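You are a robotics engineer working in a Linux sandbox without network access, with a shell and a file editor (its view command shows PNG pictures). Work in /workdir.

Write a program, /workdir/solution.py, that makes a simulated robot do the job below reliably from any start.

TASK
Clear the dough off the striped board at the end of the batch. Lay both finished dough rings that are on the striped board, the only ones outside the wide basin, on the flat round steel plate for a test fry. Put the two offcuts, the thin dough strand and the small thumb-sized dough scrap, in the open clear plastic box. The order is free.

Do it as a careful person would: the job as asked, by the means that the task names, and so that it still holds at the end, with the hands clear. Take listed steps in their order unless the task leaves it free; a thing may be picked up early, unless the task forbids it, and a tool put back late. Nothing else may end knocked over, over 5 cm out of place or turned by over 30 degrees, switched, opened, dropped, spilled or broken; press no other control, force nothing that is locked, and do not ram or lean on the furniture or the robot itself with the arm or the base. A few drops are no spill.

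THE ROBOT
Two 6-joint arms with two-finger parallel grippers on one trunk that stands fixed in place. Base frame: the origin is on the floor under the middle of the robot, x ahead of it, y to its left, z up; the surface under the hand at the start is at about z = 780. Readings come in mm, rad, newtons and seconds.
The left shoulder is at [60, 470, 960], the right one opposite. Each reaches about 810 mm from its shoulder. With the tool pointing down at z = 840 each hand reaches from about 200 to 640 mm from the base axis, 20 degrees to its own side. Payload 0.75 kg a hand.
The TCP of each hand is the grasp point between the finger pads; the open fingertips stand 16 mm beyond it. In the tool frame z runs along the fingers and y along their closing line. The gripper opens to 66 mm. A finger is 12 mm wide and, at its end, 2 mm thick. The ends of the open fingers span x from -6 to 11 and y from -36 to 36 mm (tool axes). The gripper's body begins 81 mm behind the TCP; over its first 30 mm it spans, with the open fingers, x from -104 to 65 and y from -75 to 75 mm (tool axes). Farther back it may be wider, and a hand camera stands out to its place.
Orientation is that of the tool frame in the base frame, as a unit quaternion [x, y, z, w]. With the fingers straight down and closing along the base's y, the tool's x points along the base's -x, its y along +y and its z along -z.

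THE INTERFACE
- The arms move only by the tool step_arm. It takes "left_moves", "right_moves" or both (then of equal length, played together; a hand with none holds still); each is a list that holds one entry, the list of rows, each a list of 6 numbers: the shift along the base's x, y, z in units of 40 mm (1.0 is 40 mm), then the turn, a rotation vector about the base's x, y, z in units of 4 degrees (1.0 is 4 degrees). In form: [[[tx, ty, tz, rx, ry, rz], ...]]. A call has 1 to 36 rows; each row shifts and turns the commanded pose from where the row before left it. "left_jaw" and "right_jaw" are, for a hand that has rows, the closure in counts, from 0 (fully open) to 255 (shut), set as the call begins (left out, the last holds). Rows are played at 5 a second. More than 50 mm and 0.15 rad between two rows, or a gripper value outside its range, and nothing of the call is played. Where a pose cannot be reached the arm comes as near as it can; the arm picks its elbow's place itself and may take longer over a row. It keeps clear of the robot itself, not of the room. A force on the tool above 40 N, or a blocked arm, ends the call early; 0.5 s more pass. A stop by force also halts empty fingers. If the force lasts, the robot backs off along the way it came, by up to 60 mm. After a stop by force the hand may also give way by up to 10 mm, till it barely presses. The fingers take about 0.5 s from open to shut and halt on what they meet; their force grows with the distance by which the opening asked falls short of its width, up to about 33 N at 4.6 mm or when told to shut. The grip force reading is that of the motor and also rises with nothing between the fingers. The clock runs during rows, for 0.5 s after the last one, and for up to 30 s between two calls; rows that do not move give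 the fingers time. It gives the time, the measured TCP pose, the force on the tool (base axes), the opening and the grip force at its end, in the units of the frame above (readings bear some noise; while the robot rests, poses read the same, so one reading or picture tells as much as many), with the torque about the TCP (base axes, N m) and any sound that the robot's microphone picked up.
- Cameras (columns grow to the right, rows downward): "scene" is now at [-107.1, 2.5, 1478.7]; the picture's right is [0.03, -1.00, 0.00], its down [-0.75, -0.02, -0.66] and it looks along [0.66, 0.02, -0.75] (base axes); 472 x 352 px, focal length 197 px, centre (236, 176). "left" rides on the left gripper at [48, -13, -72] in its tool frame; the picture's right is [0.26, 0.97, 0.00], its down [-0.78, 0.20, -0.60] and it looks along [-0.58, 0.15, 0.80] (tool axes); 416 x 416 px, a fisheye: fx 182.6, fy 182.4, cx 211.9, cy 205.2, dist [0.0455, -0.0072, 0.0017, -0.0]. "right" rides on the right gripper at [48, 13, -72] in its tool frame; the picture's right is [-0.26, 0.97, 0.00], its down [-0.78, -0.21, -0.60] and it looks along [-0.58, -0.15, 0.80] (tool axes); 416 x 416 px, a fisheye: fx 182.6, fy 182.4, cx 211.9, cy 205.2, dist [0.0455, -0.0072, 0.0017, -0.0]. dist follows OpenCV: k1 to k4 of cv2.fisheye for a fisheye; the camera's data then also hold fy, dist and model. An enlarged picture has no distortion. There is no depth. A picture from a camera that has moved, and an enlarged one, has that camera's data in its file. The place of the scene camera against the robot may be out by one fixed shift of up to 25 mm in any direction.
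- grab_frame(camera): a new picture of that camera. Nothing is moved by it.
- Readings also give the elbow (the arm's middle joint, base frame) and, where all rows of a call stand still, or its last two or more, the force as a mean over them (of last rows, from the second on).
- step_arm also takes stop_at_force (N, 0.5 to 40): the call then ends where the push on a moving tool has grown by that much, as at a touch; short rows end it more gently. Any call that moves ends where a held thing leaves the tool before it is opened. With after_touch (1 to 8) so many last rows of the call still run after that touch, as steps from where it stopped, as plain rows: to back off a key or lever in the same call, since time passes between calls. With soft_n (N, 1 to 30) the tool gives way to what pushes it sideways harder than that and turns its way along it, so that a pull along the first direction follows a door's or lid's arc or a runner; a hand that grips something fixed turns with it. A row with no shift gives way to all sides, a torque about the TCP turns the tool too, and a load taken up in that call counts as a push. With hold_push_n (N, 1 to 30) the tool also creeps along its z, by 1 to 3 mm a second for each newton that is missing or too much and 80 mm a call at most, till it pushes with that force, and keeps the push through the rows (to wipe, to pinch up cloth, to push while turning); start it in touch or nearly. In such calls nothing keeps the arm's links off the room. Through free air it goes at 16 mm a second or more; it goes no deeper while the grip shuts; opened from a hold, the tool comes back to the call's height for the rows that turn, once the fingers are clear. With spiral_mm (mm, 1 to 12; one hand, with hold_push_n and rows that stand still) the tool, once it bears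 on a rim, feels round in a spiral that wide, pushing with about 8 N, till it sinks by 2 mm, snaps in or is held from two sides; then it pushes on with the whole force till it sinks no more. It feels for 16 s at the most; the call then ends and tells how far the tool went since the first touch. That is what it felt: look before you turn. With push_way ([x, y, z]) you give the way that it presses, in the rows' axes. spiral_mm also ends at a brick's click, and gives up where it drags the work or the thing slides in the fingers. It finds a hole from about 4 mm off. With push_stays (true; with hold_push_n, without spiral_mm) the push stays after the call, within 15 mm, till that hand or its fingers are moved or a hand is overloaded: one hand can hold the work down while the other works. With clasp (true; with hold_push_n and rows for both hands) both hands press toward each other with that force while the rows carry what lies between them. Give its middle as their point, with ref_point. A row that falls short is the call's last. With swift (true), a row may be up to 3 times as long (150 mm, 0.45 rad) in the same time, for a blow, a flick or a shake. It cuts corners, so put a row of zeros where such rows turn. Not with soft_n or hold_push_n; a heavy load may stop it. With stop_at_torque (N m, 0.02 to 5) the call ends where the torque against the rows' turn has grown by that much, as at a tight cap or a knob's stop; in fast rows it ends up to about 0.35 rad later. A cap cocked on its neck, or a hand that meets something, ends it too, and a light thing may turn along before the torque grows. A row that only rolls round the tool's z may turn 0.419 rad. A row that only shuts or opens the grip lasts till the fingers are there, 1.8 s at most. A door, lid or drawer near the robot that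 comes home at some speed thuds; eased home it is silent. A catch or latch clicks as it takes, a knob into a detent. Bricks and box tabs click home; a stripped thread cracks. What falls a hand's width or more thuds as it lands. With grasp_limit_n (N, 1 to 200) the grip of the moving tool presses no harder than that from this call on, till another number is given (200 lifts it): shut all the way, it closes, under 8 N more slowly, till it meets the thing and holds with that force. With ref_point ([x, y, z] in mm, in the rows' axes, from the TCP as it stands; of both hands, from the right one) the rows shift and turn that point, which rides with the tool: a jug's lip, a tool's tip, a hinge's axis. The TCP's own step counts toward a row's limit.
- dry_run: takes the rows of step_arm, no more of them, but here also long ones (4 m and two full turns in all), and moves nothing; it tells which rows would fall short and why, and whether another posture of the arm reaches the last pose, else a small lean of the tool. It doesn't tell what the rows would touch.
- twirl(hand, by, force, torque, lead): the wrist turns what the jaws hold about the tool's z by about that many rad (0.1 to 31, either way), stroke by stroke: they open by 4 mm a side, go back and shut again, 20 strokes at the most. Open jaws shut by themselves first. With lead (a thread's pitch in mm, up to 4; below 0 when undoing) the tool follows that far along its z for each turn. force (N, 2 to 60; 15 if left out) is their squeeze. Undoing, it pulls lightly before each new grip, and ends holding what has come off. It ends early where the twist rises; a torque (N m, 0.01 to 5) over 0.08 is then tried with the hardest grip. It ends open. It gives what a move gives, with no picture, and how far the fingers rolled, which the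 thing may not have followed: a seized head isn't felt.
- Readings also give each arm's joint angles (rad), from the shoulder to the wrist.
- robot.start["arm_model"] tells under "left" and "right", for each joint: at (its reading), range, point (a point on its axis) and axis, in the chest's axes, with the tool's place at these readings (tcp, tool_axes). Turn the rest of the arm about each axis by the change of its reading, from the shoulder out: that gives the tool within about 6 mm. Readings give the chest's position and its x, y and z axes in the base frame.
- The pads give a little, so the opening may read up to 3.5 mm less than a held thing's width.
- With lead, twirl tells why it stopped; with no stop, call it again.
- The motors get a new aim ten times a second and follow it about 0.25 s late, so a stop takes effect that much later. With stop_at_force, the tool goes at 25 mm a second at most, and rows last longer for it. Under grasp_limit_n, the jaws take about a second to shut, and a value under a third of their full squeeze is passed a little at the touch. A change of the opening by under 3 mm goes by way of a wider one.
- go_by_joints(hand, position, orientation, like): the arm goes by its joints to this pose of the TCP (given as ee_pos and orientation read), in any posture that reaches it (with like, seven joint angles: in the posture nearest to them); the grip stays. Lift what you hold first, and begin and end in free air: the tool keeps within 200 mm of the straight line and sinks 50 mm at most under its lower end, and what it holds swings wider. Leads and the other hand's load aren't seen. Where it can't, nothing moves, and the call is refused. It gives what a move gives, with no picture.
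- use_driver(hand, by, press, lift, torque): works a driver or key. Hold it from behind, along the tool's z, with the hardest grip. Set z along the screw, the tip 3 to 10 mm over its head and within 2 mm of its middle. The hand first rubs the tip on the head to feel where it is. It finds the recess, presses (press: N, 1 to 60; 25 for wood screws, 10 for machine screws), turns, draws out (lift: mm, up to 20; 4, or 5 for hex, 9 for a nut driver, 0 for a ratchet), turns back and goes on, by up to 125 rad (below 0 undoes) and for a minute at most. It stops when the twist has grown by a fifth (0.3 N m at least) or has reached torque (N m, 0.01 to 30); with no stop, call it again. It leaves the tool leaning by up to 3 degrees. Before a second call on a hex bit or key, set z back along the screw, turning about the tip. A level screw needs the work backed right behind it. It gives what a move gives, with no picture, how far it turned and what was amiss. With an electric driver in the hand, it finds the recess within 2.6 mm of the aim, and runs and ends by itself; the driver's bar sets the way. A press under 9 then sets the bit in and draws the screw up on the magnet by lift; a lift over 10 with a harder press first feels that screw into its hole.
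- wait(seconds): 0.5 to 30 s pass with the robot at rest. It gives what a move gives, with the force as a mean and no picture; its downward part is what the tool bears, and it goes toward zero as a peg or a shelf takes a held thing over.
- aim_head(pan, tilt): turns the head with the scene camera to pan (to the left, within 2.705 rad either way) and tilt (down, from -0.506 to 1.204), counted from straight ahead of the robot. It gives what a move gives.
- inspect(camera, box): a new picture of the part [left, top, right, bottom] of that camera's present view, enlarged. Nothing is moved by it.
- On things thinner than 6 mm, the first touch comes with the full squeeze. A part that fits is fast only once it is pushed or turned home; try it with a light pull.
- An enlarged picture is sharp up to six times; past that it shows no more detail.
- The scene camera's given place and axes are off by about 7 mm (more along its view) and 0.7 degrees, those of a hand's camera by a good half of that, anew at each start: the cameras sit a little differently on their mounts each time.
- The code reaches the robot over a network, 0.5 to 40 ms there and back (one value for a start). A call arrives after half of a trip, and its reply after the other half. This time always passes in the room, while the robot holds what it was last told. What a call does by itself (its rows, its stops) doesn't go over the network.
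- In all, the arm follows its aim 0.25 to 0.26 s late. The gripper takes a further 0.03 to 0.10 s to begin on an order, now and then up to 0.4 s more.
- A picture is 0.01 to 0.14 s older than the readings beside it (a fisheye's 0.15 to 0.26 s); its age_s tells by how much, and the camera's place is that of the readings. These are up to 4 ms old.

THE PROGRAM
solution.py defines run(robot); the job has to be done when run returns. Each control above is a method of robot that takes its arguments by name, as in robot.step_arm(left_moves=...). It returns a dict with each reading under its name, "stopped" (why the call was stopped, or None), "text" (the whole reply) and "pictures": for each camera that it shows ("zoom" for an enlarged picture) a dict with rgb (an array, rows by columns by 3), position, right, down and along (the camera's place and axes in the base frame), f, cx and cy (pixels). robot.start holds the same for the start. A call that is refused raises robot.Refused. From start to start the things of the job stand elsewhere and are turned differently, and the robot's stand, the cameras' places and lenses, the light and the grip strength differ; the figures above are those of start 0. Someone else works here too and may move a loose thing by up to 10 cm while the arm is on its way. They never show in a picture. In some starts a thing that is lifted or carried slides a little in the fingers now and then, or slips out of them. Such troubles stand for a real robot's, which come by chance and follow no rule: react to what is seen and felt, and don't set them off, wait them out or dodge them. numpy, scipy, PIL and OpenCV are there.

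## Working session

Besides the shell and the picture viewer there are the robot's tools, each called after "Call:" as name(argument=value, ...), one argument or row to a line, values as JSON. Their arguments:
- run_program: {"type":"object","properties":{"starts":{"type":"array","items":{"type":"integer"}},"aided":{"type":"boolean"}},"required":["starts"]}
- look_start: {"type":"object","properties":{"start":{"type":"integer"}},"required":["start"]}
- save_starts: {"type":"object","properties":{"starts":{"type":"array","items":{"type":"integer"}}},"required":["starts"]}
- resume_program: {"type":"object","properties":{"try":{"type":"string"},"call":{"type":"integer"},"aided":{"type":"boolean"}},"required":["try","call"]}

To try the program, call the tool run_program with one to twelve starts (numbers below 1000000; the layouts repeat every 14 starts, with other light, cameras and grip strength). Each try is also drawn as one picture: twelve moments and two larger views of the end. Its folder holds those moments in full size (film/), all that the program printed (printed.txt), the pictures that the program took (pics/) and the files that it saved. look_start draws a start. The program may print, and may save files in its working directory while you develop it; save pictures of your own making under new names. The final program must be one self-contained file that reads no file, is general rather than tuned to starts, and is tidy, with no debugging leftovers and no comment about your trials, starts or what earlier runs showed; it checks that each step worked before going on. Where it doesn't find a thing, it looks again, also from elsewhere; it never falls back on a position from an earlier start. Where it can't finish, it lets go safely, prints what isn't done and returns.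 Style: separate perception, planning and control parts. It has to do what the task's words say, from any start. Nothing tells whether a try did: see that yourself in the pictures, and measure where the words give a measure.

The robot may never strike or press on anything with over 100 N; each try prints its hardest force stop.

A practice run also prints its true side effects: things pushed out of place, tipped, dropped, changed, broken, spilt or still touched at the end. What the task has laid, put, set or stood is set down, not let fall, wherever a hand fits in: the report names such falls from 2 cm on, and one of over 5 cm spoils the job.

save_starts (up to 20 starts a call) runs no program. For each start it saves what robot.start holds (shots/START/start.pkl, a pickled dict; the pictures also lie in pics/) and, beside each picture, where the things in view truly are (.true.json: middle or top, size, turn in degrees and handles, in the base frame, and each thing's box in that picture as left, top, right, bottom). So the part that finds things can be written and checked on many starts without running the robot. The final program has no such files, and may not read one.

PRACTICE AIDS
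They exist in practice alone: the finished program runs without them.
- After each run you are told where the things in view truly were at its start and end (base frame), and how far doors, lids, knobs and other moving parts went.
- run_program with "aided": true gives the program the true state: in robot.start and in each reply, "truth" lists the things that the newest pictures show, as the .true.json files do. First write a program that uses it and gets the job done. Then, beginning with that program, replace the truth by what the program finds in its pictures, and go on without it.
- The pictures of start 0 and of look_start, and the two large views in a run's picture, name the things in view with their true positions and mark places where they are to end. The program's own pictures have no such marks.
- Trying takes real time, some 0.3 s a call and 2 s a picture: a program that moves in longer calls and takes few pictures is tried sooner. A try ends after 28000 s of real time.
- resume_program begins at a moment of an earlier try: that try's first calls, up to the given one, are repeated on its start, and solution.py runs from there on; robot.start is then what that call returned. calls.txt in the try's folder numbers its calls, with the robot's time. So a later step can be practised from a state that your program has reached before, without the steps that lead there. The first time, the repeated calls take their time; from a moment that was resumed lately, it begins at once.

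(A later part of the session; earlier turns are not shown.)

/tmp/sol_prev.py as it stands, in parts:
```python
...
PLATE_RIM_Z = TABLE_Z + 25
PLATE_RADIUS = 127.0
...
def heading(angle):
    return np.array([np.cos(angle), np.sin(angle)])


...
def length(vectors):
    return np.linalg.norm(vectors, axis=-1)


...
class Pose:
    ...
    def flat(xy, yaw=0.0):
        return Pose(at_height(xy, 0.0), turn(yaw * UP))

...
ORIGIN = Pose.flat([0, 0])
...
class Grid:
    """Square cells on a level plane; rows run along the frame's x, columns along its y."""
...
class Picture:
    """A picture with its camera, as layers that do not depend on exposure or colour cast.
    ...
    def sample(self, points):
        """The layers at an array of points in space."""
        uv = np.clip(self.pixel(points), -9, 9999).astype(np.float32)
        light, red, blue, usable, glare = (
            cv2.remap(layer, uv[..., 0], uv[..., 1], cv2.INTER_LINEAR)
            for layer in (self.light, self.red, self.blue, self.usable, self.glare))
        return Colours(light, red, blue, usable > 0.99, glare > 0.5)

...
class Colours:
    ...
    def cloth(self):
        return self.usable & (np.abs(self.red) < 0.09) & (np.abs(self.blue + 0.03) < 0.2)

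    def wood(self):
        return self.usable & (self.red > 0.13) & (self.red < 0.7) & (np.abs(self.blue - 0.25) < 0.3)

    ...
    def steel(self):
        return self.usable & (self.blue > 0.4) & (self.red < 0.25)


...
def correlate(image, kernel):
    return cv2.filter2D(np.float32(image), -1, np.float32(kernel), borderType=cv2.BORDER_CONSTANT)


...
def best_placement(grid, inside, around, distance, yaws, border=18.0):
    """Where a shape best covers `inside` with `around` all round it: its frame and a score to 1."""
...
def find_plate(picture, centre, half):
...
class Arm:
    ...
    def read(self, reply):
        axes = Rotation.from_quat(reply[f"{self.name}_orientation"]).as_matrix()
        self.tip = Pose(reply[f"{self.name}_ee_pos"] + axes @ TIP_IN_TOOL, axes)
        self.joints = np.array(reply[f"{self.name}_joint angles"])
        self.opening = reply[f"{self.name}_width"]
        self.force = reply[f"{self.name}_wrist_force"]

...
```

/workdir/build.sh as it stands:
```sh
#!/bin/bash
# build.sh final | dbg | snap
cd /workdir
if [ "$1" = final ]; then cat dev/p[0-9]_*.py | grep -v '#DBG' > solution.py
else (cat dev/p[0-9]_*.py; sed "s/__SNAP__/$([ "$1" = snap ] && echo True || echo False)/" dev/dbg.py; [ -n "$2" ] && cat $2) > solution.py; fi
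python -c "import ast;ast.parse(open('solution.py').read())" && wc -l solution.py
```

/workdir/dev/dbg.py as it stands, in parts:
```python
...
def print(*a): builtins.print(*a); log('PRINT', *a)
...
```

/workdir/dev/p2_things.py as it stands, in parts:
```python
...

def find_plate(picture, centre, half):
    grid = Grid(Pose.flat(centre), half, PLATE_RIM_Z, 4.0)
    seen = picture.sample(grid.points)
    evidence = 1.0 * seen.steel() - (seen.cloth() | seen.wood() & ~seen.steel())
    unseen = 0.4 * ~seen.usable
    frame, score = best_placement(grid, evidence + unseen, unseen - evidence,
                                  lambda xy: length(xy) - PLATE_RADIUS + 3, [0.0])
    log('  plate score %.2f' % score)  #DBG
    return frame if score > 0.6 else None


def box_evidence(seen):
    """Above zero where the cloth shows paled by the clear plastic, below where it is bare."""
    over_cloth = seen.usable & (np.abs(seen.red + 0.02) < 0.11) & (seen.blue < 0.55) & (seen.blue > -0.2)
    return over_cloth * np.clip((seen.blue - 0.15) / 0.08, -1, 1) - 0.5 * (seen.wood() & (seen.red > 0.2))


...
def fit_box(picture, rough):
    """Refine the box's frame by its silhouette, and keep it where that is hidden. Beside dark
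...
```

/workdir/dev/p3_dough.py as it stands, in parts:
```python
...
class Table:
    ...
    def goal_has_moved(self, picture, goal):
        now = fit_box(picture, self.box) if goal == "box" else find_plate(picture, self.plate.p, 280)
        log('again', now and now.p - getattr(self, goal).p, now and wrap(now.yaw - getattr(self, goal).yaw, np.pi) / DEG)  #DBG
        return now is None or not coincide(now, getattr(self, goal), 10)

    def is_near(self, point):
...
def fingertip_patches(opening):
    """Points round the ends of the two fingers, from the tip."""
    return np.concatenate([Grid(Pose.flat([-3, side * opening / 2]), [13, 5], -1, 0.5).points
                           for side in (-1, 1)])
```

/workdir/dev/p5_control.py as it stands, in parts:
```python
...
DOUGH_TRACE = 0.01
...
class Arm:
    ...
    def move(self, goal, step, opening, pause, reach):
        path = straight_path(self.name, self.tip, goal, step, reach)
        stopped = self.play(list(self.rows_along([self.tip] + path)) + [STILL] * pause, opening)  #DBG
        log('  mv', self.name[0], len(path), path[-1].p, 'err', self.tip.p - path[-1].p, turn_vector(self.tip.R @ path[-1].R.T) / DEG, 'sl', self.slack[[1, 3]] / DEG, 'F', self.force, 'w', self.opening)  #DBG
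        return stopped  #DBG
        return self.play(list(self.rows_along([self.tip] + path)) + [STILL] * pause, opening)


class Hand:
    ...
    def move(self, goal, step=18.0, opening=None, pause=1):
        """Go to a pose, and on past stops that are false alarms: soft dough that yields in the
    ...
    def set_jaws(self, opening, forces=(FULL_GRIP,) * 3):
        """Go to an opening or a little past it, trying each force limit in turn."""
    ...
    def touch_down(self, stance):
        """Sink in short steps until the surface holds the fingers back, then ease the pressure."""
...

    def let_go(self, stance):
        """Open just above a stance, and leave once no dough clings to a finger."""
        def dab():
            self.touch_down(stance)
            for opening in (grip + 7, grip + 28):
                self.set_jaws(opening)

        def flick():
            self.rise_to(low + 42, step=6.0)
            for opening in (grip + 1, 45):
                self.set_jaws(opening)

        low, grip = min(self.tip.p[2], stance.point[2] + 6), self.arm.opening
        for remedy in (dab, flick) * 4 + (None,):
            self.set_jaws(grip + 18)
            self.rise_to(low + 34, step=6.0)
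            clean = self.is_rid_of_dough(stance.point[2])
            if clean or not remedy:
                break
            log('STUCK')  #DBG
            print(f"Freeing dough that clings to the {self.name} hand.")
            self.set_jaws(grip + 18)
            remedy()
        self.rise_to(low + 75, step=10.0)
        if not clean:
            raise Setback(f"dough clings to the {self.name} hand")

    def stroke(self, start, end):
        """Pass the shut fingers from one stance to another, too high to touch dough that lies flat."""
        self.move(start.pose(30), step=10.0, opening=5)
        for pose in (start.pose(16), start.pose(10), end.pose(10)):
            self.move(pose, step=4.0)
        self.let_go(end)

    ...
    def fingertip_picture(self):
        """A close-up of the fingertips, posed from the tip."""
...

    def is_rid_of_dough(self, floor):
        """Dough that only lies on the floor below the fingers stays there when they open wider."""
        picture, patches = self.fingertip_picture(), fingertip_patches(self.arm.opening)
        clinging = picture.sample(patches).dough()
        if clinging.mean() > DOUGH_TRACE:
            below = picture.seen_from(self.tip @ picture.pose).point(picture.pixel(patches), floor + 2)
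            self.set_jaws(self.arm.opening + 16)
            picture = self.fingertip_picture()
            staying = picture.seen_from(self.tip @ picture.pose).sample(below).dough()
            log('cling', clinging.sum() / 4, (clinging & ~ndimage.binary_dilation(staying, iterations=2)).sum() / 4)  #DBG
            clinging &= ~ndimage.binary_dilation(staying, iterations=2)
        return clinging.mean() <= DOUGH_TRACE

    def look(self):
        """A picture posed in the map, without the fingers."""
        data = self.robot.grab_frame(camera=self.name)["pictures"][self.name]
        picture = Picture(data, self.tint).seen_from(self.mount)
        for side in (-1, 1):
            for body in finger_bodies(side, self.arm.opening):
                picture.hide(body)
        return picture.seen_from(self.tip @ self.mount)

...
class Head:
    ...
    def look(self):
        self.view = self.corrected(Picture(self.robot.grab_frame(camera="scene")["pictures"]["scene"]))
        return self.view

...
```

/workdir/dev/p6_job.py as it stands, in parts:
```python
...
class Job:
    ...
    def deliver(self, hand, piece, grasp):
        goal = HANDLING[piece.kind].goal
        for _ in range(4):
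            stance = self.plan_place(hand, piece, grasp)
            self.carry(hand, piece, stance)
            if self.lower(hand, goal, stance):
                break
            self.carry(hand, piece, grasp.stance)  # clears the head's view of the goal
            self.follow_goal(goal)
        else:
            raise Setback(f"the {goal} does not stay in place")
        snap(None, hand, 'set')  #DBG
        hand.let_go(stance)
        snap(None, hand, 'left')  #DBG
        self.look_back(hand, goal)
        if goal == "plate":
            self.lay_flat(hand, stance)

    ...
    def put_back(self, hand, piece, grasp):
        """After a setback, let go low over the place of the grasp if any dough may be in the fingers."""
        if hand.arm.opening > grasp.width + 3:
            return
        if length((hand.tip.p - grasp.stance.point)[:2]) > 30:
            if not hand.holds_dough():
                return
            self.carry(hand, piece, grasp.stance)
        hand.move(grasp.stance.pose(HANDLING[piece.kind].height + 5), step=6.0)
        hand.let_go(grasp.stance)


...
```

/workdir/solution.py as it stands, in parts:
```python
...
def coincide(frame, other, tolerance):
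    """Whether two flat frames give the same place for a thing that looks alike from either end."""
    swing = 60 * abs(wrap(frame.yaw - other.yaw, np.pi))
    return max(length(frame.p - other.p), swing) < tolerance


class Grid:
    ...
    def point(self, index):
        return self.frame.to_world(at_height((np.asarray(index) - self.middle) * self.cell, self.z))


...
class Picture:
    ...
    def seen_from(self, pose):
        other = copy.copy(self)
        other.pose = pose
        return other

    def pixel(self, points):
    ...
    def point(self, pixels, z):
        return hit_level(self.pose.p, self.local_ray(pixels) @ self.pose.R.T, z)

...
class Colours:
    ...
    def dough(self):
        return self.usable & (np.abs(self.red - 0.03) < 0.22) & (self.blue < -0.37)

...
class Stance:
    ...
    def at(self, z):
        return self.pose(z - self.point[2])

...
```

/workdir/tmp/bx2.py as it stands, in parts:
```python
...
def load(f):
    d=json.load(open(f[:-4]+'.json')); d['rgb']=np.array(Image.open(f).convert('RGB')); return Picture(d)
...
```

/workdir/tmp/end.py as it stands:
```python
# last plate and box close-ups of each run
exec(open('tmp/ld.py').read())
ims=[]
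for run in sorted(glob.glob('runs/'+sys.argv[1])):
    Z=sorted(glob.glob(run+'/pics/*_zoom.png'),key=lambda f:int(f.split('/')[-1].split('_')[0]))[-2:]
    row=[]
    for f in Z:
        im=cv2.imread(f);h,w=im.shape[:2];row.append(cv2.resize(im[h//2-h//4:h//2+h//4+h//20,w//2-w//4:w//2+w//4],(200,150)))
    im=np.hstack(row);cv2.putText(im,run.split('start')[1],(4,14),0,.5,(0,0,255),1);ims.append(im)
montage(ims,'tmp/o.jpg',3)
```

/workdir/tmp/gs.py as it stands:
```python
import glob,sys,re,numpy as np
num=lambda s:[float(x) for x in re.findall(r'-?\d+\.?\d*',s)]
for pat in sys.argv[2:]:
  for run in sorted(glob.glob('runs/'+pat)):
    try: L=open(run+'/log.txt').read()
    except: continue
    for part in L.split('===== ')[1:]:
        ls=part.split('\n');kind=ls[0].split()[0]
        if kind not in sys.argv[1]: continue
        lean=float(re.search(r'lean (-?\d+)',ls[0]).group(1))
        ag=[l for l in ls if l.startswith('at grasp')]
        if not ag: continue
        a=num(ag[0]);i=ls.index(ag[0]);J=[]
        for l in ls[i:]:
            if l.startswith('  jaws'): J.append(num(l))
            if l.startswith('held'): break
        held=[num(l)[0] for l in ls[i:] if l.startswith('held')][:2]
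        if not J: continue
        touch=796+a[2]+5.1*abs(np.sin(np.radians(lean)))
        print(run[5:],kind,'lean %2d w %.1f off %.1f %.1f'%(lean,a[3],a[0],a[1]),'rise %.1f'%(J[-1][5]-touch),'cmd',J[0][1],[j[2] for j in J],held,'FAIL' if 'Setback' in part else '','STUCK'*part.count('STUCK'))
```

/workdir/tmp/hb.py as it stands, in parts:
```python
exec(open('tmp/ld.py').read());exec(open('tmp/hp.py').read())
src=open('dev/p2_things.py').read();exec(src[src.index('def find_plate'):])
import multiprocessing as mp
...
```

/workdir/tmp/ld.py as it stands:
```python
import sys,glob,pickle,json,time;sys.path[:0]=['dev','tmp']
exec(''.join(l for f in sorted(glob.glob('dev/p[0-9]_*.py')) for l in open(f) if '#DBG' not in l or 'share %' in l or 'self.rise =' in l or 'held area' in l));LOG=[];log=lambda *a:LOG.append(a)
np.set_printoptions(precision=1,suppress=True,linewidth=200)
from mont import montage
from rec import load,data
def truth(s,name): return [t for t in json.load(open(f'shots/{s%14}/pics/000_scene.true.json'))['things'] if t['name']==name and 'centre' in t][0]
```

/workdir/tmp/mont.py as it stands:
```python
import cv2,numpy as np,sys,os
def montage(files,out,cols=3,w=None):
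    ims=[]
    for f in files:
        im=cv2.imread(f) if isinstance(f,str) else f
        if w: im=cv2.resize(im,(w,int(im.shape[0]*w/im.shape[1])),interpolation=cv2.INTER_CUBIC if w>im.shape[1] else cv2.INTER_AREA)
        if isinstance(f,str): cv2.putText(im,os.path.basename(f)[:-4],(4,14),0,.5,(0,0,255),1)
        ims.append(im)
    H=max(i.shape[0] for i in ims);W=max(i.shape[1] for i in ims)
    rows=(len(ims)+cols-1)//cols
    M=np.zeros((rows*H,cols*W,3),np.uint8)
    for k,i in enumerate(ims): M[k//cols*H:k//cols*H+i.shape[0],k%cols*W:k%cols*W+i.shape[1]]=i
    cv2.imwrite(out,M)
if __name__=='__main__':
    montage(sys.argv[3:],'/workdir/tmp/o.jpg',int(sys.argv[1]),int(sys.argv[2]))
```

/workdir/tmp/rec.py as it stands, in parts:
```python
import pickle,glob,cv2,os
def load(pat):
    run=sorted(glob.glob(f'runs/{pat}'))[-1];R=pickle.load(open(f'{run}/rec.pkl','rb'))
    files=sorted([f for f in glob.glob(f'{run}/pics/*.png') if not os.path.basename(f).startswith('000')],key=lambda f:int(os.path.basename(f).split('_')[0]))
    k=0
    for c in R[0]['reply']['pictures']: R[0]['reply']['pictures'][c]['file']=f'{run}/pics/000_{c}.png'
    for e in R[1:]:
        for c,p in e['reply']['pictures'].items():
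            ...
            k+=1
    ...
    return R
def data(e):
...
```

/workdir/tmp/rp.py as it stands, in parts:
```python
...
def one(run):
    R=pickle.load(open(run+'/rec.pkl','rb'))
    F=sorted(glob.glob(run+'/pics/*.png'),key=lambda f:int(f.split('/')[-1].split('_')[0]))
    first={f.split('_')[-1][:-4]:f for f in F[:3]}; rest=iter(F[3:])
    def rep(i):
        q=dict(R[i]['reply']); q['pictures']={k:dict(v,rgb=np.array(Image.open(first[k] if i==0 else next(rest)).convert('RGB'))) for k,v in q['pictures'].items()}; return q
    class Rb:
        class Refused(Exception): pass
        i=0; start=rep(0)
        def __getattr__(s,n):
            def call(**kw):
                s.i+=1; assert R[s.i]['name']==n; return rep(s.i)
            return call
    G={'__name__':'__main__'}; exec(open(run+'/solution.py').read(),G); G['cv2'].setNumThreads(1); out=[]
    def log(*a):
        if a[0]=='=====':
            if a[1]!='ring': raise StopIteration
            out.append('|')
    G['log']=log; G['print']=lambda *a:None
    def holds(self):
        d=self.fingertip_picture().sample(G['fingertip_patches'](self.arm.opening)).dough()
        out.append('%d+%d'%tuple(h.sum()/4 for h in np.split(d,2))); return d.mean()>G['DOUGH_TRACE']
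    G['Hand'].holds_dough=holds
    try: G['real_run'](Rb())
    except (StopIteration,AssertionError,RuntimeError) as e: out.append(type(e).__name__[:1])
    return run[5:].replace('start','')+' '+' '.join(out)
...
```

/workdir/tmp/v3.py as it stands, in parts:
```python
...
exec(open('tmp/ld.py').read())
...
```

View /workdir/tmp/o.jpg

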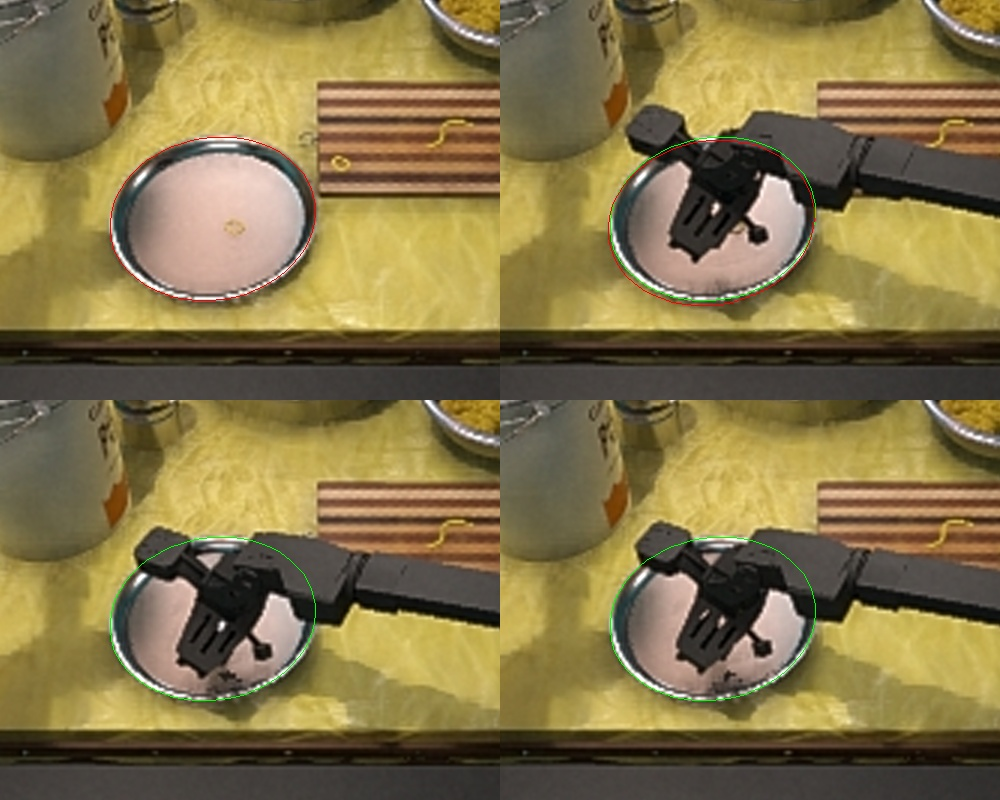

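```bash
cd /workdir && cat > tmp/pm.py <<'E'
# plate-moved check on recorded head pictures taken while lowering onto the plate
exec(open('tmp/ld.py').read())
from PIL import Image
from multiprocessing import Pool
cv2.setNumThreads(1)
def pic(f,tint=None):
    d=json.load(open(f[:-3]+'json')); d['rgb']=np.array(Image.open(f).convert('RGB')); return Picture(d,tint)
hand=lambda f:'zoom' in f and json.load(open(f[:-3]+'json'))['position'][2]<1100
def bare(p,fr):
    g=Grid(fr,PLATE_RADIUS,PLATE_RIM_Z,2.0); s=p.sample(g.points)
    return 4*(s.cloth()&(length(g.local)<PLATE_RADIUS-3)).sum()
def one(run):
    F=sorted(glob.glob(run+'/pics/*.png'),key=lambda f:int(f.split('/')[-1].split('_')[0]))[3:]
    out=[];base=None;n=0
    rng=np.random.default_rng(len(F))
    for k,f in enumerate(F[:-3]):
        if 'scene' not in f: continue
        if all('zoom' in g and not hand(g) for g in F[k+1:k+4]):
            n+=1
            if n>2: break
            base=find_plate(pic(f),[420,0],[400,700]); continue
        if base is None or not (hand(F[k-1]) or 'scene' in F[k-1]): continue
        p=pic(f); q=find_plate(p,base.p,280)
        out.append((f,-1 if q is None else length(q.p-base.p),bare(p,base),[[bare(p,Pose.flat(base.p[:2]+d*heading(a))) for a in np.arange(8)*np.pi/4] for d in (12,20,30,45,70)]))
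    return out
if __name__=='__main__':
    runs=sorted(sum((glob.glob('runs/%s*'%a) for a in ('041','043','048','053','058','060','062','063','079')),[]))
    with Pool(2) as P: R=sum(P.map(one,runs),[])
    pickle.dump(R,open('tmp/pm.pkl','wb'))
    d=np.array([r[1] for r in R]);b=np.array([r[2] for r in R]);m=np.array([r[3] for r in R])
    print(len(R),'none',(d<0).sum(),'>10',(d>10).sum(),'offset pct',np.percentile(d[d>=0],[50,90,99,100]))
    print('bare unmoved',np.percentile(b,[50,90,99,100]))
    for i,dd in enumerate((12,20,30,45,70)): print(dd,np.percentile(m[:,i],[0,1,5,25,50]), [(t,round((m[:,i]>t).mean(),2)) for t in (150,300,500)])
E
timeout 560 python tmp/pm.py
```

```text
235 none 11 >10 0 offset pct [2.4 4.8 7.  8.3]
bare unmoved [  0.  326.4 682.6 716. ]
12 [  0.   0.   0.  40. 236.] [(150, np.float64(0.58)), (300, np.float64(0.43)), (500, np.float64(0.26))]
20 [   0.     0.   107.8  855.  1404. ] [(150, np.float64(0.94)), (300, np.float64(0.9)), (500, np.float64(0.86))]
30 [  52.   287.2  812.  2347.  3280. ] [(150, np.float64(1.0)), (300, np.float64(0.99)), (500, np.float64(0.97))]
45 [ 420.   944.  2175.8 4696.  5948. ] [(150, np.float64(1.0)), (300, np.float64(1.0)), (500, np.float64(1.0))]
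70 [1108.  2235.  4738.6 7880.  9952. ] [(150, np.float64(1.0)), (300, np.float64(1.0)), (500, np.float64(1.0))]
```

```bash
cd /workdir && cat > tmp/cg.py <<'E'
# pairs of fingertip close-ups from the cling check in runs that printed "Freeing"
exec(open('tmp/ld.py').read())
hand=lambda f:'zoom' in f and json.load(open(f[:-3]+'json'))['position'][2]<1100
ims=[]
for pr in sorted(glob.glob('runs/*/printed.txt')):
    if 'Freeing' not in open(pr).read(): continue
    run=pr[:-12]
    F=sorted(glob.glob(run+'/pics/*.png'),key=lambda f:int(f.split('/')[-1].split('_')[0]))[3:]
    for k,f in enumerate(F[:-4]):
        if 'scene' in f and 'scene' in F[k-1]:
            j=k+1
            while j<len(F) and hand(F[j]): j+=1
            if j-k-1>=3 and j<len(F) and ('left' in F[j] or 'right' in F[j]):
                for g in F[k+1:k+4]:
                    im=cv2.resize(cv2.imread(g),(170,170),interpolation=cv2.INTER_AREA);cv2.putText(im,run[5:].replace('_start',' ')+' '+g.split('/')[-1][:3],(2,12),0,.4,(0,0,255),1);ims.append(im)
print(len(ims)//3)
montage(ims,'tmp/o.jpg',9)
E
python tmp/cg.py
```

```text
16
```

View /workdir/tmp/o.jpg

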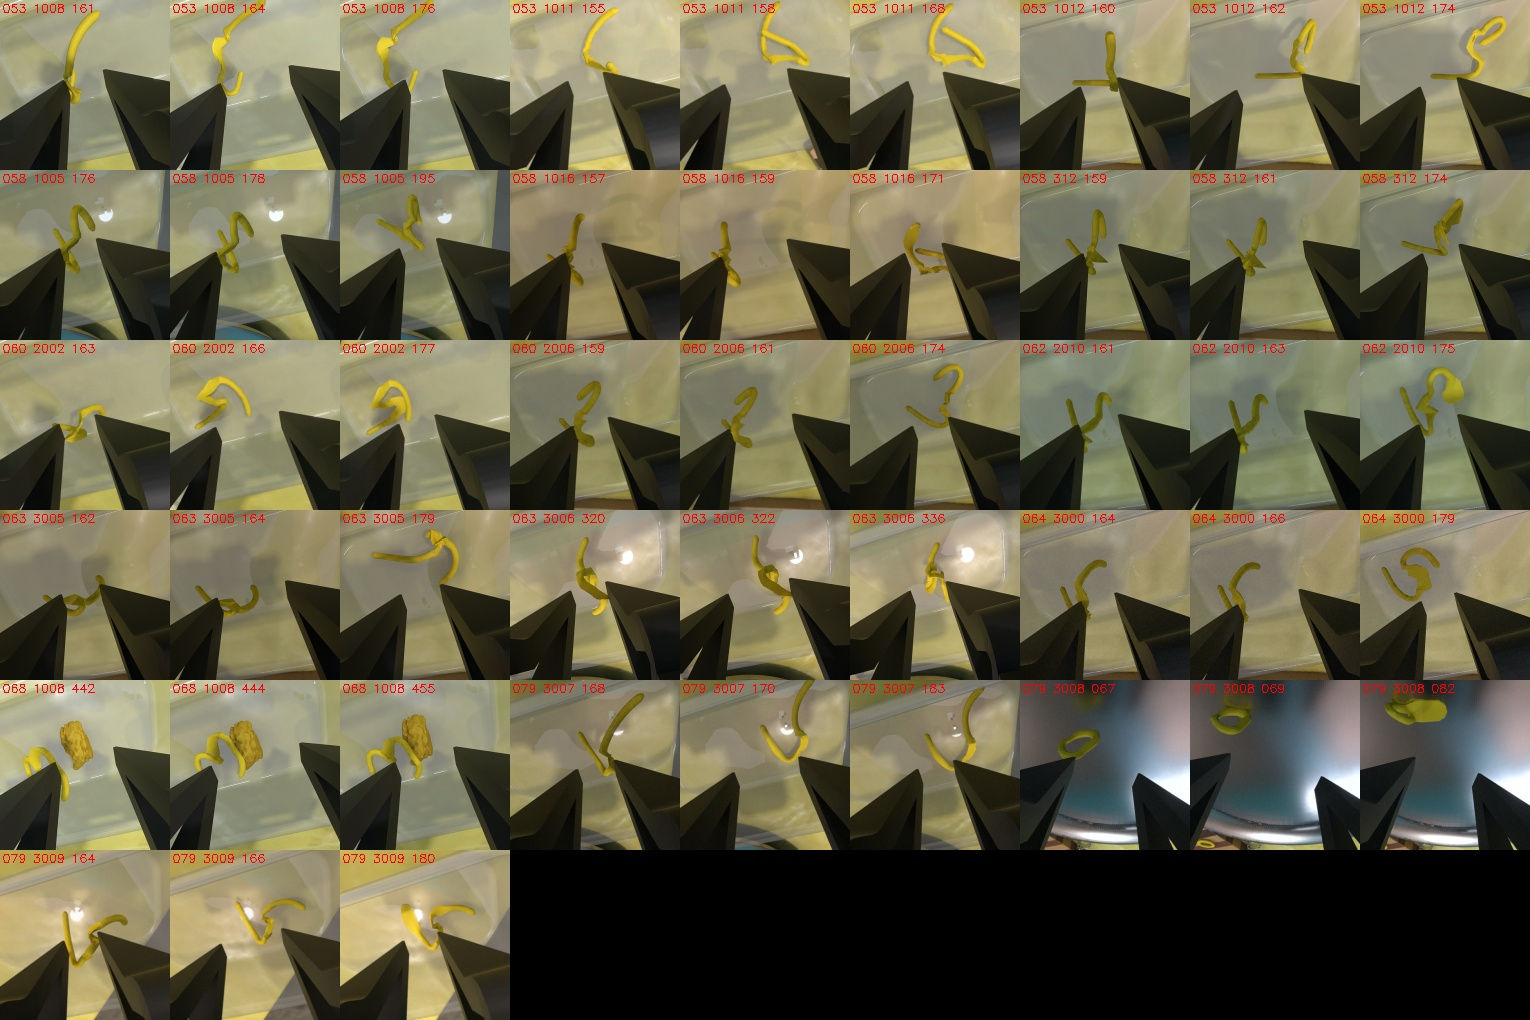

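```bash
cd /workdir && cat > tmp/pm2.py <<'E'
exec(open('tmp/pm.py').read().split("if __name__")[0])
R=pickle.load(open('tmp/pm.pkl','rb'))
def fit(picture,centre,half):
    grid = Grid(Pose.flat(centre), half, PLATE_RIM_Z, 4.0)
    seen = picture.sample(grid.points)
    evidence = 1.0 * seen.steel() - (seen.cloth() | seen.wood() & ~seen.steel())
    unseen = 0.4 * ~seen.usable
    return best_placement(grid, evidence + unseen, unseen - evidence, lambda xy: length(xy) - PLATE_RADIUS + 3, [0.0])
for f,d,b,m in R:
    if d<0 or d>6.5:
        run=f.split('/pics')[0]
        s=sorted(glob.glob(run+'/pics/*scene.png'))[1]
        base,bs=fit(pic(s),[420,0],[400,700])
        q,sc=fit(pic(f),base.p,280)
        print(f[5:],round(bs,2),round(sc,2),round(length(q.p-base.p),1),b)
S=[]
for run in sorted(sum((glob.glob('runs/%s*'%a) for a in ('041','043','048','053','058','060','062','063','079')),[])):
    s=sorted(glob.glob(run+'/pics/*scene.png'))[1]; S.append(fit(pic(s),[420,0],[400,700])[1])
print(np.round(np.sort(S)[:12],2).tolist())
S=[]
for s in sorted(glob.glob('shots/*/pics/000_scene.png')):
    S.append((round(fit(pic(s),[420,0],[400,700])[1],2),s.split('/')[1]))
print(len(S),sorted(S)[:10])
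E
timeout 500 python tmp/pm2.py; cat tmp/mkres.py | head -40; cat tmp/res2.py | head -30
```

```text
053_start1008/pics/099_scene.png 0.78 0.61 9.4 0
053_start1008/pics/101_scene.png 0.78 0.58 8.7 0
053_start1010/pics/108_scene.png 0.69 0.58 5.9 0
058_start1022/pics/098_scene.png 0.77 0.6 8.0 0
058_start1022/pics/100_scene.png 0.77 0.57 7.4 0
062_start2016/pics/106_scene.png 0.76 0.58 8.3 0
062_start2016/pics/108_scene.png 0.76 0.55 7.8 0
063_start3003/pics/051_scene.png 0.74 0.64 7.6 0
079_start3009/pics/050_scene.png 0.65 0.64 6.8 0
079_start3009/pics/052_scene.png 0.65 0.58 8.4 0
079_start3010/pics/109_scene.png 0.8 0.58 4.0 0
079_start3010/pics/120_scene.png 0.8 0.61 7.1 0
079_start3010/pics/122_scene.png 0.8 0.58 4.1 0
079_start3010/pics/134_scene.png 0.8 0.59 4.7 0
079_start3010/pics/146_scene.png 0.8 0.58 4.0 0
[0.64, 0.65, 0.69, 0.71, 0.72, 0.74, 0.74, 0.74, 0.75, 0.75, 0.75, 0.75]
214 [(0.64, '236'), (0.64, '476'), (0.67, '25'), (0.68, '11'), (0.68, '26'), (0.68, '486'), (0.69, '403'), (0.69, '471'), (0.7, '428'), (0.71, '14')]
# mkres.py RUN BODYFILE -> builds solution.py for a resume; body defines trial(robot)
import sys,pickle,glob,os
R=pickle.load(open(sorted(glob.glob('runs/'+sys.argv[1]))[-1]+'/rec.pkl','rb'))
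open('tmp/extra.py','w').write('''
MODEL=%r
def run(robot):
    st=dict(robot.wait(seconds=0.5)); st['arm_model']=MODEL
    st['pictures']={c:robot.grab_frame(camera=c)['pictures'][c] for c in SIDE}
    rr=Recorder(robot); rr.start=st
    try: trial(rr)
    finally: pickle.dump(REC, open('rec.pkl', 'wb'))
'''%(R[0]['reply']['arm_model'],)+open(sys.argv[2]).read())
os.system('./build.sh dbg tmp/extra.py')
import glob,sys
for run in sorted(glob.glob('runs/'+sys.argv[1]+'*')):
    out={}
    for l in open(run+'/log.txt'):
        t=l.split()
        if t[:1]==['RES']: out.setdefault(t[1],[]).append(t[-1]+('(%s)'%t[-2] if t[1]!='end' and float(t[-2])<-1 else ''))
    for k,v in out.items(): print(run[14:],k,*v)
```

```bash
cd /workdir && cat > tmp/pm3.py <<'E'
exec(open('tmp/pm.py').read().split("if __name__")[0])
def scores(seen,grid,ev):
    unseen = 0.4 * ~seen.usable
    cells = Grid(ORIGIN, 210, 0, grid.cell).points
    d=length(cells[...,:2])-PLATE_RADIUS+3
    core, rim = d < 0, (d > 6) & (d < 24)
    return (correlate(ev+unseen, core / core.sum()) + correlate(unseen-ev, rim / rim.sum()))/2
V={'old':lambda s:1.0*s.steel()-(s.cloth()|s.wood()&~s.steel()),
   'r.35':lambda s:(lambda st:1.0*st-(s.cloth()|s.wood()&~st))(s.usable&(s.blue>0.4)&(s.red<0.35)),
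   'r.45':lambda s:(lambda st:1.0*st-(s.cloth()|s.wood()&~st))(s.usable&(s.blue>0.4)&(s.red<0.45)),
   'b.33':lambda s:(lambda st:1.0*st-(s.cloth()|s.wood()&~st))(s.usable&(s.blue>0.33)&(s.red<0.33)),
   'b-r':lambda s:(lambda st:1.0*st-(s.cloth()|s.wood()&~st))(s.usable&(s.blue>0.3)&(s.blue-s.red>0.1)),
   }
def two(s):
    p=pic(s); t=truth(int(s.split('/')[1]),'steel plate')['centre']
    grid = Grid(Pose.flat([420,0]), [400,700], PLATE_RIM_Z, 4.0); seen=p.sample(grid.points)
    dist=length(grid.points[...,:2]-t[:2]); o=[]
    for k,f in V.items():
        S=scores(seen,grid,f(seen)); o+=[S[dist<40].max(),S[dist>150].max()]
    m=(dist<70)&seen.usable
    return o+list(np.percentile(seen.red[m],[50,90]))+list(np.percentile(seen.blue[m],[10,50]))+[seen.glare[m].mean(),int(s.split('/')[1])]
if __name__=='__main__':
    with Pool(2) as P: A=np.array(P.map(two,sorted(glob.glob('shots/*/pics/000_scene.png'))))
    np.set_printoptions(precision=2)
    for i,k in enumerate(V): print(k,'true',np.percentile(A[:,2*i],[0,2,10,50]),'false',np.percentile(A[:,2*i+1],[50,90,100]),'least gap',(A[:,2*i]-A[:,2*i+1]).min().round(2))
    print(A[np.argsort(A[:,0])[:8]][:,[0,2,4,6,8,10,11,12,13,14,15]])
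E
timeout 560 python tmp/pm3.py
```

```text
old true [0.64 0.68 0.74 0.82] false [0.41 0.45 0.52] least gap 0.21
r.35 true [0.64 0.68 0.74 0.82] false [0.41 0.45 0.52] least gap 0.21
r.45 true [0.64 0.68 0.74 0.82] false [0.41 0.45 0.52] least gap 0.21
b.33 true [0.59 0.64 0.7  0.8 ] false [0.42 0.46 0.52] least gap 0.16
b-r true [0.56 0.61 0.68 0.78] false [0.43 0.47 0.54] least gap 0.12
[[  0.64   0.64   0.64   0.59   0.56   0.09   0.1    0.57   0.59   0.   236.  ]
 [  0.64   0.64   0.64   0.61   0.59   0.06   0.09   0.57   0.59   0.   476.  ]
 [  0.67   0.67   0.67   0.62   0.6    0.05   0.07   0.54   0.56   0.    25.  ]
 [  0.68   0.68   0.68   0.63   0.61   0.06   0.08   0.56   0.57   0.   486.  ]
 [  0.68   0.68   0.68   0.64   0.61   0.08   0.1    0.56   0.56   0.    11.  ]
 [  0.68   0.68   0.68   0.64   0.61   0.07   0.1    0.53   0.54   0.    26.  ]
 [  0.69   0.69   0.69   0.65   0.63   0.05   0.07   0.54   0.55   0.   403.  ]
 [  0.69   0.69   0.69   0.64   0.62   0.08   0.1    0.52   0.53   0.   471.  ]]
```

```bash
cd /workdir && mkdir -p tmp/bak79 && cp dev/p*.py solution.py tmp/bak79/ && python - <<'E'
def sub(f,a,b):
    s=open(f).read(); assert s.count(a)==1,(f,a,s.count(a)); open(f,'w').write(s.replace(a,b))
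sub('dev/p2_things.py','''def find_plate(picture, centre, half):
    grid''','''def find_plate(picture, centre, half):
    frame, score = fit_plate(picture, centre, half)
    return frame if score > 0.57 else None


def fit_plate(picture, centre, half):
    grid''')
sub('dev/p2_things.py','''    frame, score = best_placement(grid, evidence + unseen, unseen - evidence,
                                  lambda xy: length(xy) - PLATE_RADIUS + 3, [0.0])
    return frame if score > 0.6 else None
''','''    return best_placement(grid, evidence + unseen, unseen - evidence,
                          lambda xy: length(xy) - PLATE_RADIUS + 3, [0.0])
''')
sub('dev/p3_dough.py','''        now = fit_box(picture, self.box) if goal == "box" else find_plate(picture, self.plate.p, 280)
''','''        """Judged by the best fit, however poor, as the arm hides part of the goal."""
        if goal == "box":
            return not coincide(fit_box(picture, self.box), self.box, 10)
''')
sub('dev/p3_dough.py','''        return now is None or not coincide(now, getattr(self, goal), 10)
''','''        return not coincide(fit_plate(picture, self.plate.p, 280)[0], self.plate, 15)
''')
f='dev/p5_control.py'
sub(f,'''    def let_go(self, stance):
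        """Open just above a stance, and leave once no dough clings to a finger."""
        def dab():
            self.touch_down(stance)
''','''    def let_go(self, stance, kind):
        """Open just above a stance, and leave once no dough clings to a finger."""
        def dab():
            if kind == "ring":  # it has to keep its shape
                self.move(stance.at(low + 5), step=4.0)
            else:
                self.touch_down(stance)
''')
sub(f,'self.let_go(end)','self.let_go(end, "ring")')
s=open(f).read(); i=s.index('    def is_rid_of_dough'); j=s.index('    def look(self):\n        """A picture posed in the map')
open(f,'w').write(s[:i]+'''    def is_rid_of_dough(self, floor):
        """Dough that shows at the fingers only clings if it goes along when they open wider.
        Else it has dropped off, or it lies on the floor below them."""
        picture, patches = self.fingertip_picture(), fingertip_patches(self.arm.opening)
        before = picture.sample(patches).dough()
        if before.mean() <= DOUGH_TRACE:
            return True
        below = picture.seen_from(self.tip @ picture.pose).point(picture.pixel(patches), floor + 2)
        self.set_jaws(self.arm.opening + 16)
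        picture, patches = self.fingertip_picture(), fingertip_patches(self.arm.opening)
        staying = picture.seen_from(self.tip @ picture.pose).sample(below).dough()
        moved = before & ~ndimage.binary_dilation(staying, iterations=2)
        log('cling', before.sum() / 4, moved.sum() / 4, picture.sample(patches).dough().sum() / 4)  #DBG
        return min(moved.mean(), picture.sample(patches).dough().mean()) <= DOUGH_TRACE

'''+s[j:])
sub('dev/p6_job.py','hand.let_go(stance)','hand.let_go(stance, piece.kind)')
sub('dev/p6_job.py','hand.let_go(grasp.stance)','hand.let_go(grasp.stance, piece.kind)')
E
grep -n "def goal_has_moved" -A8 dev/p3_dough.py; grep -n "let_go(" dev/*.py tmp/fake*.py
python - <<'E'
s=open('/workdir/tmp/rp.py').read()
i=s.index("    def log(*a):"); j=s.index("    try: G['real_run']")
s=s[:i]+'''    def log(*a):
        if a[0]=='cling': out.append('%d/%d/%d'%a[1:])
        if a[0]=='=====' and a[1]=='scrap': raise StopIteration
    G['log']=log; G['print']=lambda *a:None
    import textwrap
    t=open('dev/p5_control.py').read(); t=t[t.index('    def is_rid_of_dough'):t.index('    def look(self):\\n        """A picture posed in the map')]
    exec(textwrap.dedent(t),G); G['Hand'].is_rid_of_dough=G['is_rid_of_dough']
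'''+s[j:]
open('/workdir/tmp/rp3.py','w').write(s)
E
timeout 500 python tmp/rp3.py 053_start1008 053_start1011 053_start1012 058_start1005 058_start1016 058_start312 060_start2002 060_start2006 062_start2010 064_start3000 2>&1 | tail -12
```

```text
25:    def goal_has_moved(self, picture, goal):
26-        now = fit_box(picture, self.box) if goal == "box" else find_plate(picture, self.plate.p, 280)
27-        log('again', now and now.p - getattr(self, goal).p, now and wrap(now.yaw - getattr(self, goal).yaw, np.pi) / DEG)  #DBG
28-        return now is None or not coincide(now, getattr(self, goal), 10)
29-
30-    def is_near(self, point):
31-        """Whether dough that was nudged or dropped on its way can have got to this point."""
32-        to_goal = min(plate_distance(self.plate, point), box_distance(self.box, point))
33-        return self.board.distance(point) < 75 or to_goal < 110
dev/p5_control.py:189:    def let_go(self, stance):
dev/p5_control.py:221:        self.let_go(end)
dev/p6_job.py:203:        hand.let_go(stance)
dev/p6_job.py:231:        hand.let_go(grasp.stance)
TypeError: not enough arguments for format string
"""

The above exception was the direct cause of the following exception:

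Traceback (most recent call last):
  File "/workdir/tmp/rp3.py", line 31, in <module>
    for x in P.imap(one,sorted(sum((glob.glob('runs/%s*'%a) for a in sys.argv[1:]),[]))): print(x)
             ~~~~~~^^^^^^^^^^^^^^^^^^^^^^^^^^^^^^^^^^^^^^^^^^^^^^^^^^^^^^^^^^^^^^^^^^^^^
TypeError: not enough arguments for format stringTraceback (most recent call last):
  File "<stdin>", line 11, in <module>
  File "<stdin>", line 2, in sub
AssertionError: ('dev/p2_things.py', '    frame, score = best_placement(grid, evidence + unseen, unseen - evidence,\n                                  lambda xy: length(xy) - PLATE_RADIUS + 3, [0.0])\n    return frame if score > 0.6 else None\n', 0)
```

```bash
cd /workdir && grep -n "def fit_plate" -A11 dev/p2_things.py && python - <<'E'
def sub(f,a,b):
    s=open(f).read(); assert s.count(a)==1,(f,a,s.count(a)); open(f,'w').write(s.replace(a,b))
def cut(f,a,b,new):
    s=open(f).read(); i=s.index(a); j=s.index(b,i); open(f,'w').write(s[:i]+new+s[j:])
cut('dev/p2_things.py','    frame, score = best_placement(grid, evidence + unseen, unseen - evidence,','def box_evidence','''    return best_placement(grid, evidence + unseen, unseen - evidence,
                          lambda xy: length(xy) - PLATE_RADIUS + 3, [0.0])


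''')
cut('dev/p3_dough.py','    def goal_has_moved','    def is_near','''    def goal_has_moved(self, picture, goal):
        """Judged by the best fit, however poor, as the arm hides part of the goal."""
        if goal == "box":
            return not coincide(fit_box(picture, self.box), self.box, 10)
        return not coincide(fit_plate(picture, self.plate.p, 280)[0], self.plate, 15)

''')
f='dev/p5_control.py'
sub(f,'''    def let_go(self, stance):
        """Open just above a stance, and leave once no dough clings to a finger."""
        def dab():
            self.touch_down(stance)
''','''    def let_go(self, stance, kind):
        """Open just above a stance, and leave once no dough clings to a finger."""
        def dab():
            if kind == "ring":  # it has to keep its shape
                self.move(stance.at(low + 5), step=4.0)
            else:
                self.touch_down(stance)
''')
sub(f,'self.let_go(end)','self.let_go(end, "ring")')
cut(f,'    def is_rid_of_dough','    def look(self):\n        """A picture posed in the map','''    def is_rid_of_dough(self, floor):
        """Dough that shows at the fingers only clings if it goes along when they open wider.
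        Else it has dropped off, or it lies on the floor below them."""
        picture, patches = self.fingertip_picture(), fingertip_patches(self.arm.opening)
        before = picture.sample(patches).dough()
        if before.mean() <= DOUGH_TRACE:
            return True
        below = picture.seen_from(self.tip @ picture.pose).point(picture.pixel(patches), floor + 2)
        self.set_jaws(self.arm.opening + 16)
        picture, patches = self.fingertip_picture(), fingertip_patches(self.arm.opening)
        staying = picture.seen_from(self.tip @ picture.pose).sample(below).dough()
        moved = before & ~ndimage.binary_dilation(staying, iterations=2)
        log('cling3', before.sum() / 4, moved.sum() / 4, picture.sample(patches).dough().sum() / 4)  #DBG
        return min(moved.mean(), picture.sample(patches).dough().mean()) <= DOUGH_TRACE

''')
sub('dev/p6_job.py','hand.let_go(stance)','hand.let_go(stance, piece.kind)')
sub('dev/p6_job.py','hand.let_go(grasp.stance)','hand.let_go(grasp.stance, piece.kind)')
E
sed -i "s/a\[0\]=='cling'/a[0]=='cling3'/" tmp/rp3.py; grep -n "let_go(" dev/*.py
timeout 500 python tmp/rp3.py 053_start1008 053_start1011 053_start1012 058_start1005 058_start1016 058_start312 060_start2002 060_start2006 062_start2010 064_start3000 2>&1 | tail -12
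```

```text
177:def fit_plate(picture, centre, half):
178-    grid = Grid(Pose.flat(centre), half, PLATE_RIM_Z, 4.0)
179-    seen = picture.sample(grid.points)
180-    evidence = 1.0 * seen.steel() - (seen.cloth() | seen.wood() & ~seen.steel())
181-    unseen = 0.4 * ~seen.usable
182-    frame, score = best_placement(grid, evidence + unseen, unseen - evidence,
183-                                  lambda xy: length(xy) - PLATE_RADIUS + 3, [0.0])
184-    log('  plate score %.2f' % score)  #DBG
185-    return frame if score > 0.6 else None
186-
187-
188-def box_evidence(seen):
dev/p5_control.py:189:    def let_go(self, stance, kind):
dev/p5_control.py:224:        self.let_go(end, "ring")
dev/p6_job.py:203:        hand.let_go(stance, piece.kind)
dev/p6_job.py:231:        hand.let_go(grasp.stance, piece.kind)
FileNotFoundError: [Errno 2] No such file or directory: 'runs/060_start2002/rec.pkl'
"""

The above exception was the direct cause of the following exception:

Traceback (most recent call last):
  File "/workdir/tmp/rp3.py", line 31, in <module>
    for x in P.imap(one,sorted(sum((glob.glob('runs/%s*'%a) for a in sys.argv[1:]),[]))): print(x)
             ~~~~~~^^^^^^^^^^^^^^^^^^^^^^^^^^^^^^^^^^^^^^^^^^^^^^^^^^^^^^^^^^^^^^^^^^^^^
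FileNotFoundError: [Errno 2] No such file or directory: 'runs/060_start2002/rec.pkl'
```

```bash
cd /workdir && L=""; for r in 053_start1008 053_start1011 053_start1012 058_start1005 058_start1016 058_start312 062_start2010 064_start3000; do [ -f runs/$r/rec.pkl ] && L="$L $r"; done; timeout 560 python tmp/rp3.py $L 2>&1 | tail -12; ./build.sh dbg
```

```text
053_1008 92/59/34 20/0/34 S
053_1011 28/24/4 A
053_1012 71/53/31 25/0/30 S
058_1005 103/60/62 S
058_1016 102/99/138 77/0/16 S
058_312 81/45/85 27/0/1 S
062_2010 59/45/81 37/0/0 S
064_3000 66/66/72 16/0/11 S
1619 solution.py
```

Call:
run_program(
  starts=[3008,3010],
  aided=true,
)

```text
start 3008: the program ran to its end; ended at 220 s after 201 calls; force stops 0; side effects: none; picture: runs/080_start3008/film.png
truly, at the start (base frame, mm): dough ring middle [510.0, 60.0, 798.0]; steel plate top [350.0, 220.0, 784.0], turned -90.0 degrees; dough strand middle [491.0, -90.0, 798.0]; food box middle [297.0, -184.0, 810.0], turned -67.0 degrees; dough scrap middle [448.0, -171.0, 804.0]; steel plate middle [350.0, 220.0, 792.0], turned -90.0 degrees; striped board middle [490.0, -57.0, 788.0], turned -90.0 degrees; pail lid middle [551.0, 469.0, 1048.0], turned -90.0 degrees; white pail middle [551.0, 469.0, 916.0], turned -90.0 degrees; pail handle middle [486.0, 552.0, 982.0], turned to -0.0 degrees (shut 0.0, open 200.0)
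truly, at the end (base frame, mm): dough ring middle [321.0, 225.0, 786.0]; steel plate top [350.0, 220.0, 784.0], turned -90.0 degrees; dough ring middle [376.0, 219.0, 786.0]; dough strand middle [302.0, -204.0, 787.0]; food box middle [297.0, -184.0, 810.0], turned -67.0 degrees; dough scrap middle [291.0, -163.0, 793.0]; pail lid middle [551.0, 469.0, 1048.0], turned -90.0 degrees; pail handle middle [486.0, 552.0, 982.0], turned to -0.0 degrees (shut 0.0, open 200.0); steel plate middle [350.0, 220.0, 792.0], turned -90.0 degrees; lid middle [350.0, -520.0, 798.0], turned -90.0 degrees; white pail middle [551.0, 469.0, 916.0], turned -90.0 degrees; hanging ring middle [487.0, 105.0, 785.0], turned to -0.4 degrees (shut -1.0, open 100.0)
truly, parts that move: pail handle turns from 0 (shut) to 200 (open) degrees: -0 at the start, -0 to -0 on the way, -0 at the end; hanging ring turns from -1 (shut) to 100 (open) degrees: -0.4 at the start, -0.4 to -0.4 on the way, -0.4 at the end

start 3010: the program ran to its end; ended at 348 s after 311 calls; force stops 0; side effects: none; picture: runs/080_start3010/film.png
truly, at the start (base frame, mm): steel plate top [400.0, 120.0, 784.0], turned -90.0 degrees; dough ring middle [480.0, -40.0, 798.0]; dough strand middle [541.0, -190.0, 798.0]; food box middle [318.0, -309.0, 810.0], turned 50.0 degrees; dough scrap middle [498.0, -271.0, 804.0]; steel plate middle [400.0, 120.0, 792.0], turned -90.0 degrees; striped board middle [540.0, -157.0, 788.0], turned -90.0 degrees
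truly, at the end (base frame, mm): steel plate top [400.0, 120.0, 784.0], turned -90.0 degrees; dough strand middle [302.0, -319.0, 787.0]; food box middle [318.0, -309.0, 810.0], turned 50.0 degrees; dough scrap middle [330.0, -301.0, 793.0]; pail handle middle [536.0, 452.0, 982.0], turned to -0.0 degrees (shut 0.0, open 200.0); pail lid middle [600.0, 370.0, 1048.0], turned -90.0 degrees; bottle cap middle [340.0, 650.0, 1028.0], turned -90.0 degrees; white pail middle [600.0, 370.0, 916.0], turned -90.0 degrees; steel plate middle [400.0, 120.0, 792.0], turned -90.0 degrees; green water bottle middle [340.0, 650.0, 907.0], turned -90.0 degrees; striped board middle [538.0, -157.0, 788.0], turned -89.0 degrees; lid middle [400.0, -620.0, 798.0], turned -90.0 degrees
truly, parts that move: pail handle turns from 0 (shut) to 200 (open) degrees: -0 at the start, -0 to -0 on the way, -0 at the end; hanging ring turns from -1 (shut) to 100 (open) degrees: -0.4 at the start, -0.4 to -0.4 on the way, -0.4 at the end
Setback: the ring was not picked up
Setback: the ring was not picked up
Setback: the ring was not picked up
```

```bash
cd /workdir && python tmp/gs.py ring '080*' | cut -c1-200; python tmp/v3.py 080_start3010 0 12; cp tmp/o.jpg tmp/o2.jpg; python tmp/end.py '080*'; python - <<'E'
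import cv2,numpy as np
a=cv2.imread('/workdir/tmp/o2.jpg');b=cv2.imread('/workdir/tmp/o.jpg')
w=max(a.shape[1],b.shape[1]);pad=lambda x:np.pad(x,((0,0),(0,w-x.shape[1]),(0,0)))
cv2.imwrite('/workdir/tmp/o.jpg',np.vstack([pad(a),pad(b)]))
E
```

```text
080_start3008 ring lean 14 w 22.1 off 0.9 -0.9 rise -0.3 cmd 25.9 [25.9, 22.2, 18.1] [163.75, 163.0]  
080_start3008 ring lean  2 w 23.7 off 0.4 0.5 rise -0.1 cmd 27.3 [27.4, 23.7, 19.6] [169.75, 171.5]  
080_start3010 ring lean 27 w 22.6 off 0.1 1.1 rise 0.1 cmd 26.4 [26.0, 22.1, 18.5] [0.0] FAIL 
080_start3010 ring lean 27 w 15.4 off -0.7 -2.2 rise -0.0 cmd 18.6 [18.9, 15.3, 10.9] [0.0] FAIL 
080_start3010 ring lean 27 w 15.3 off 0.6 1.0 rise -0.2 cmd 17.0 [17.2, 12.7, 9.7] [56.25] FAIL 
080_start3010 ring lean 22 w 23.8 off 1.1 1.3 rise -0.1 cmd 27.3 [27.7, 23.7, 19.7] [136.25, 136.75]  
080_start3010 ring lean 36 w 32.9 off -0.6 0.6 rise 0.2 cmd 24.6 [27.9, 25.1, 20.6, 16.7] [176.25, 174.5]  
```

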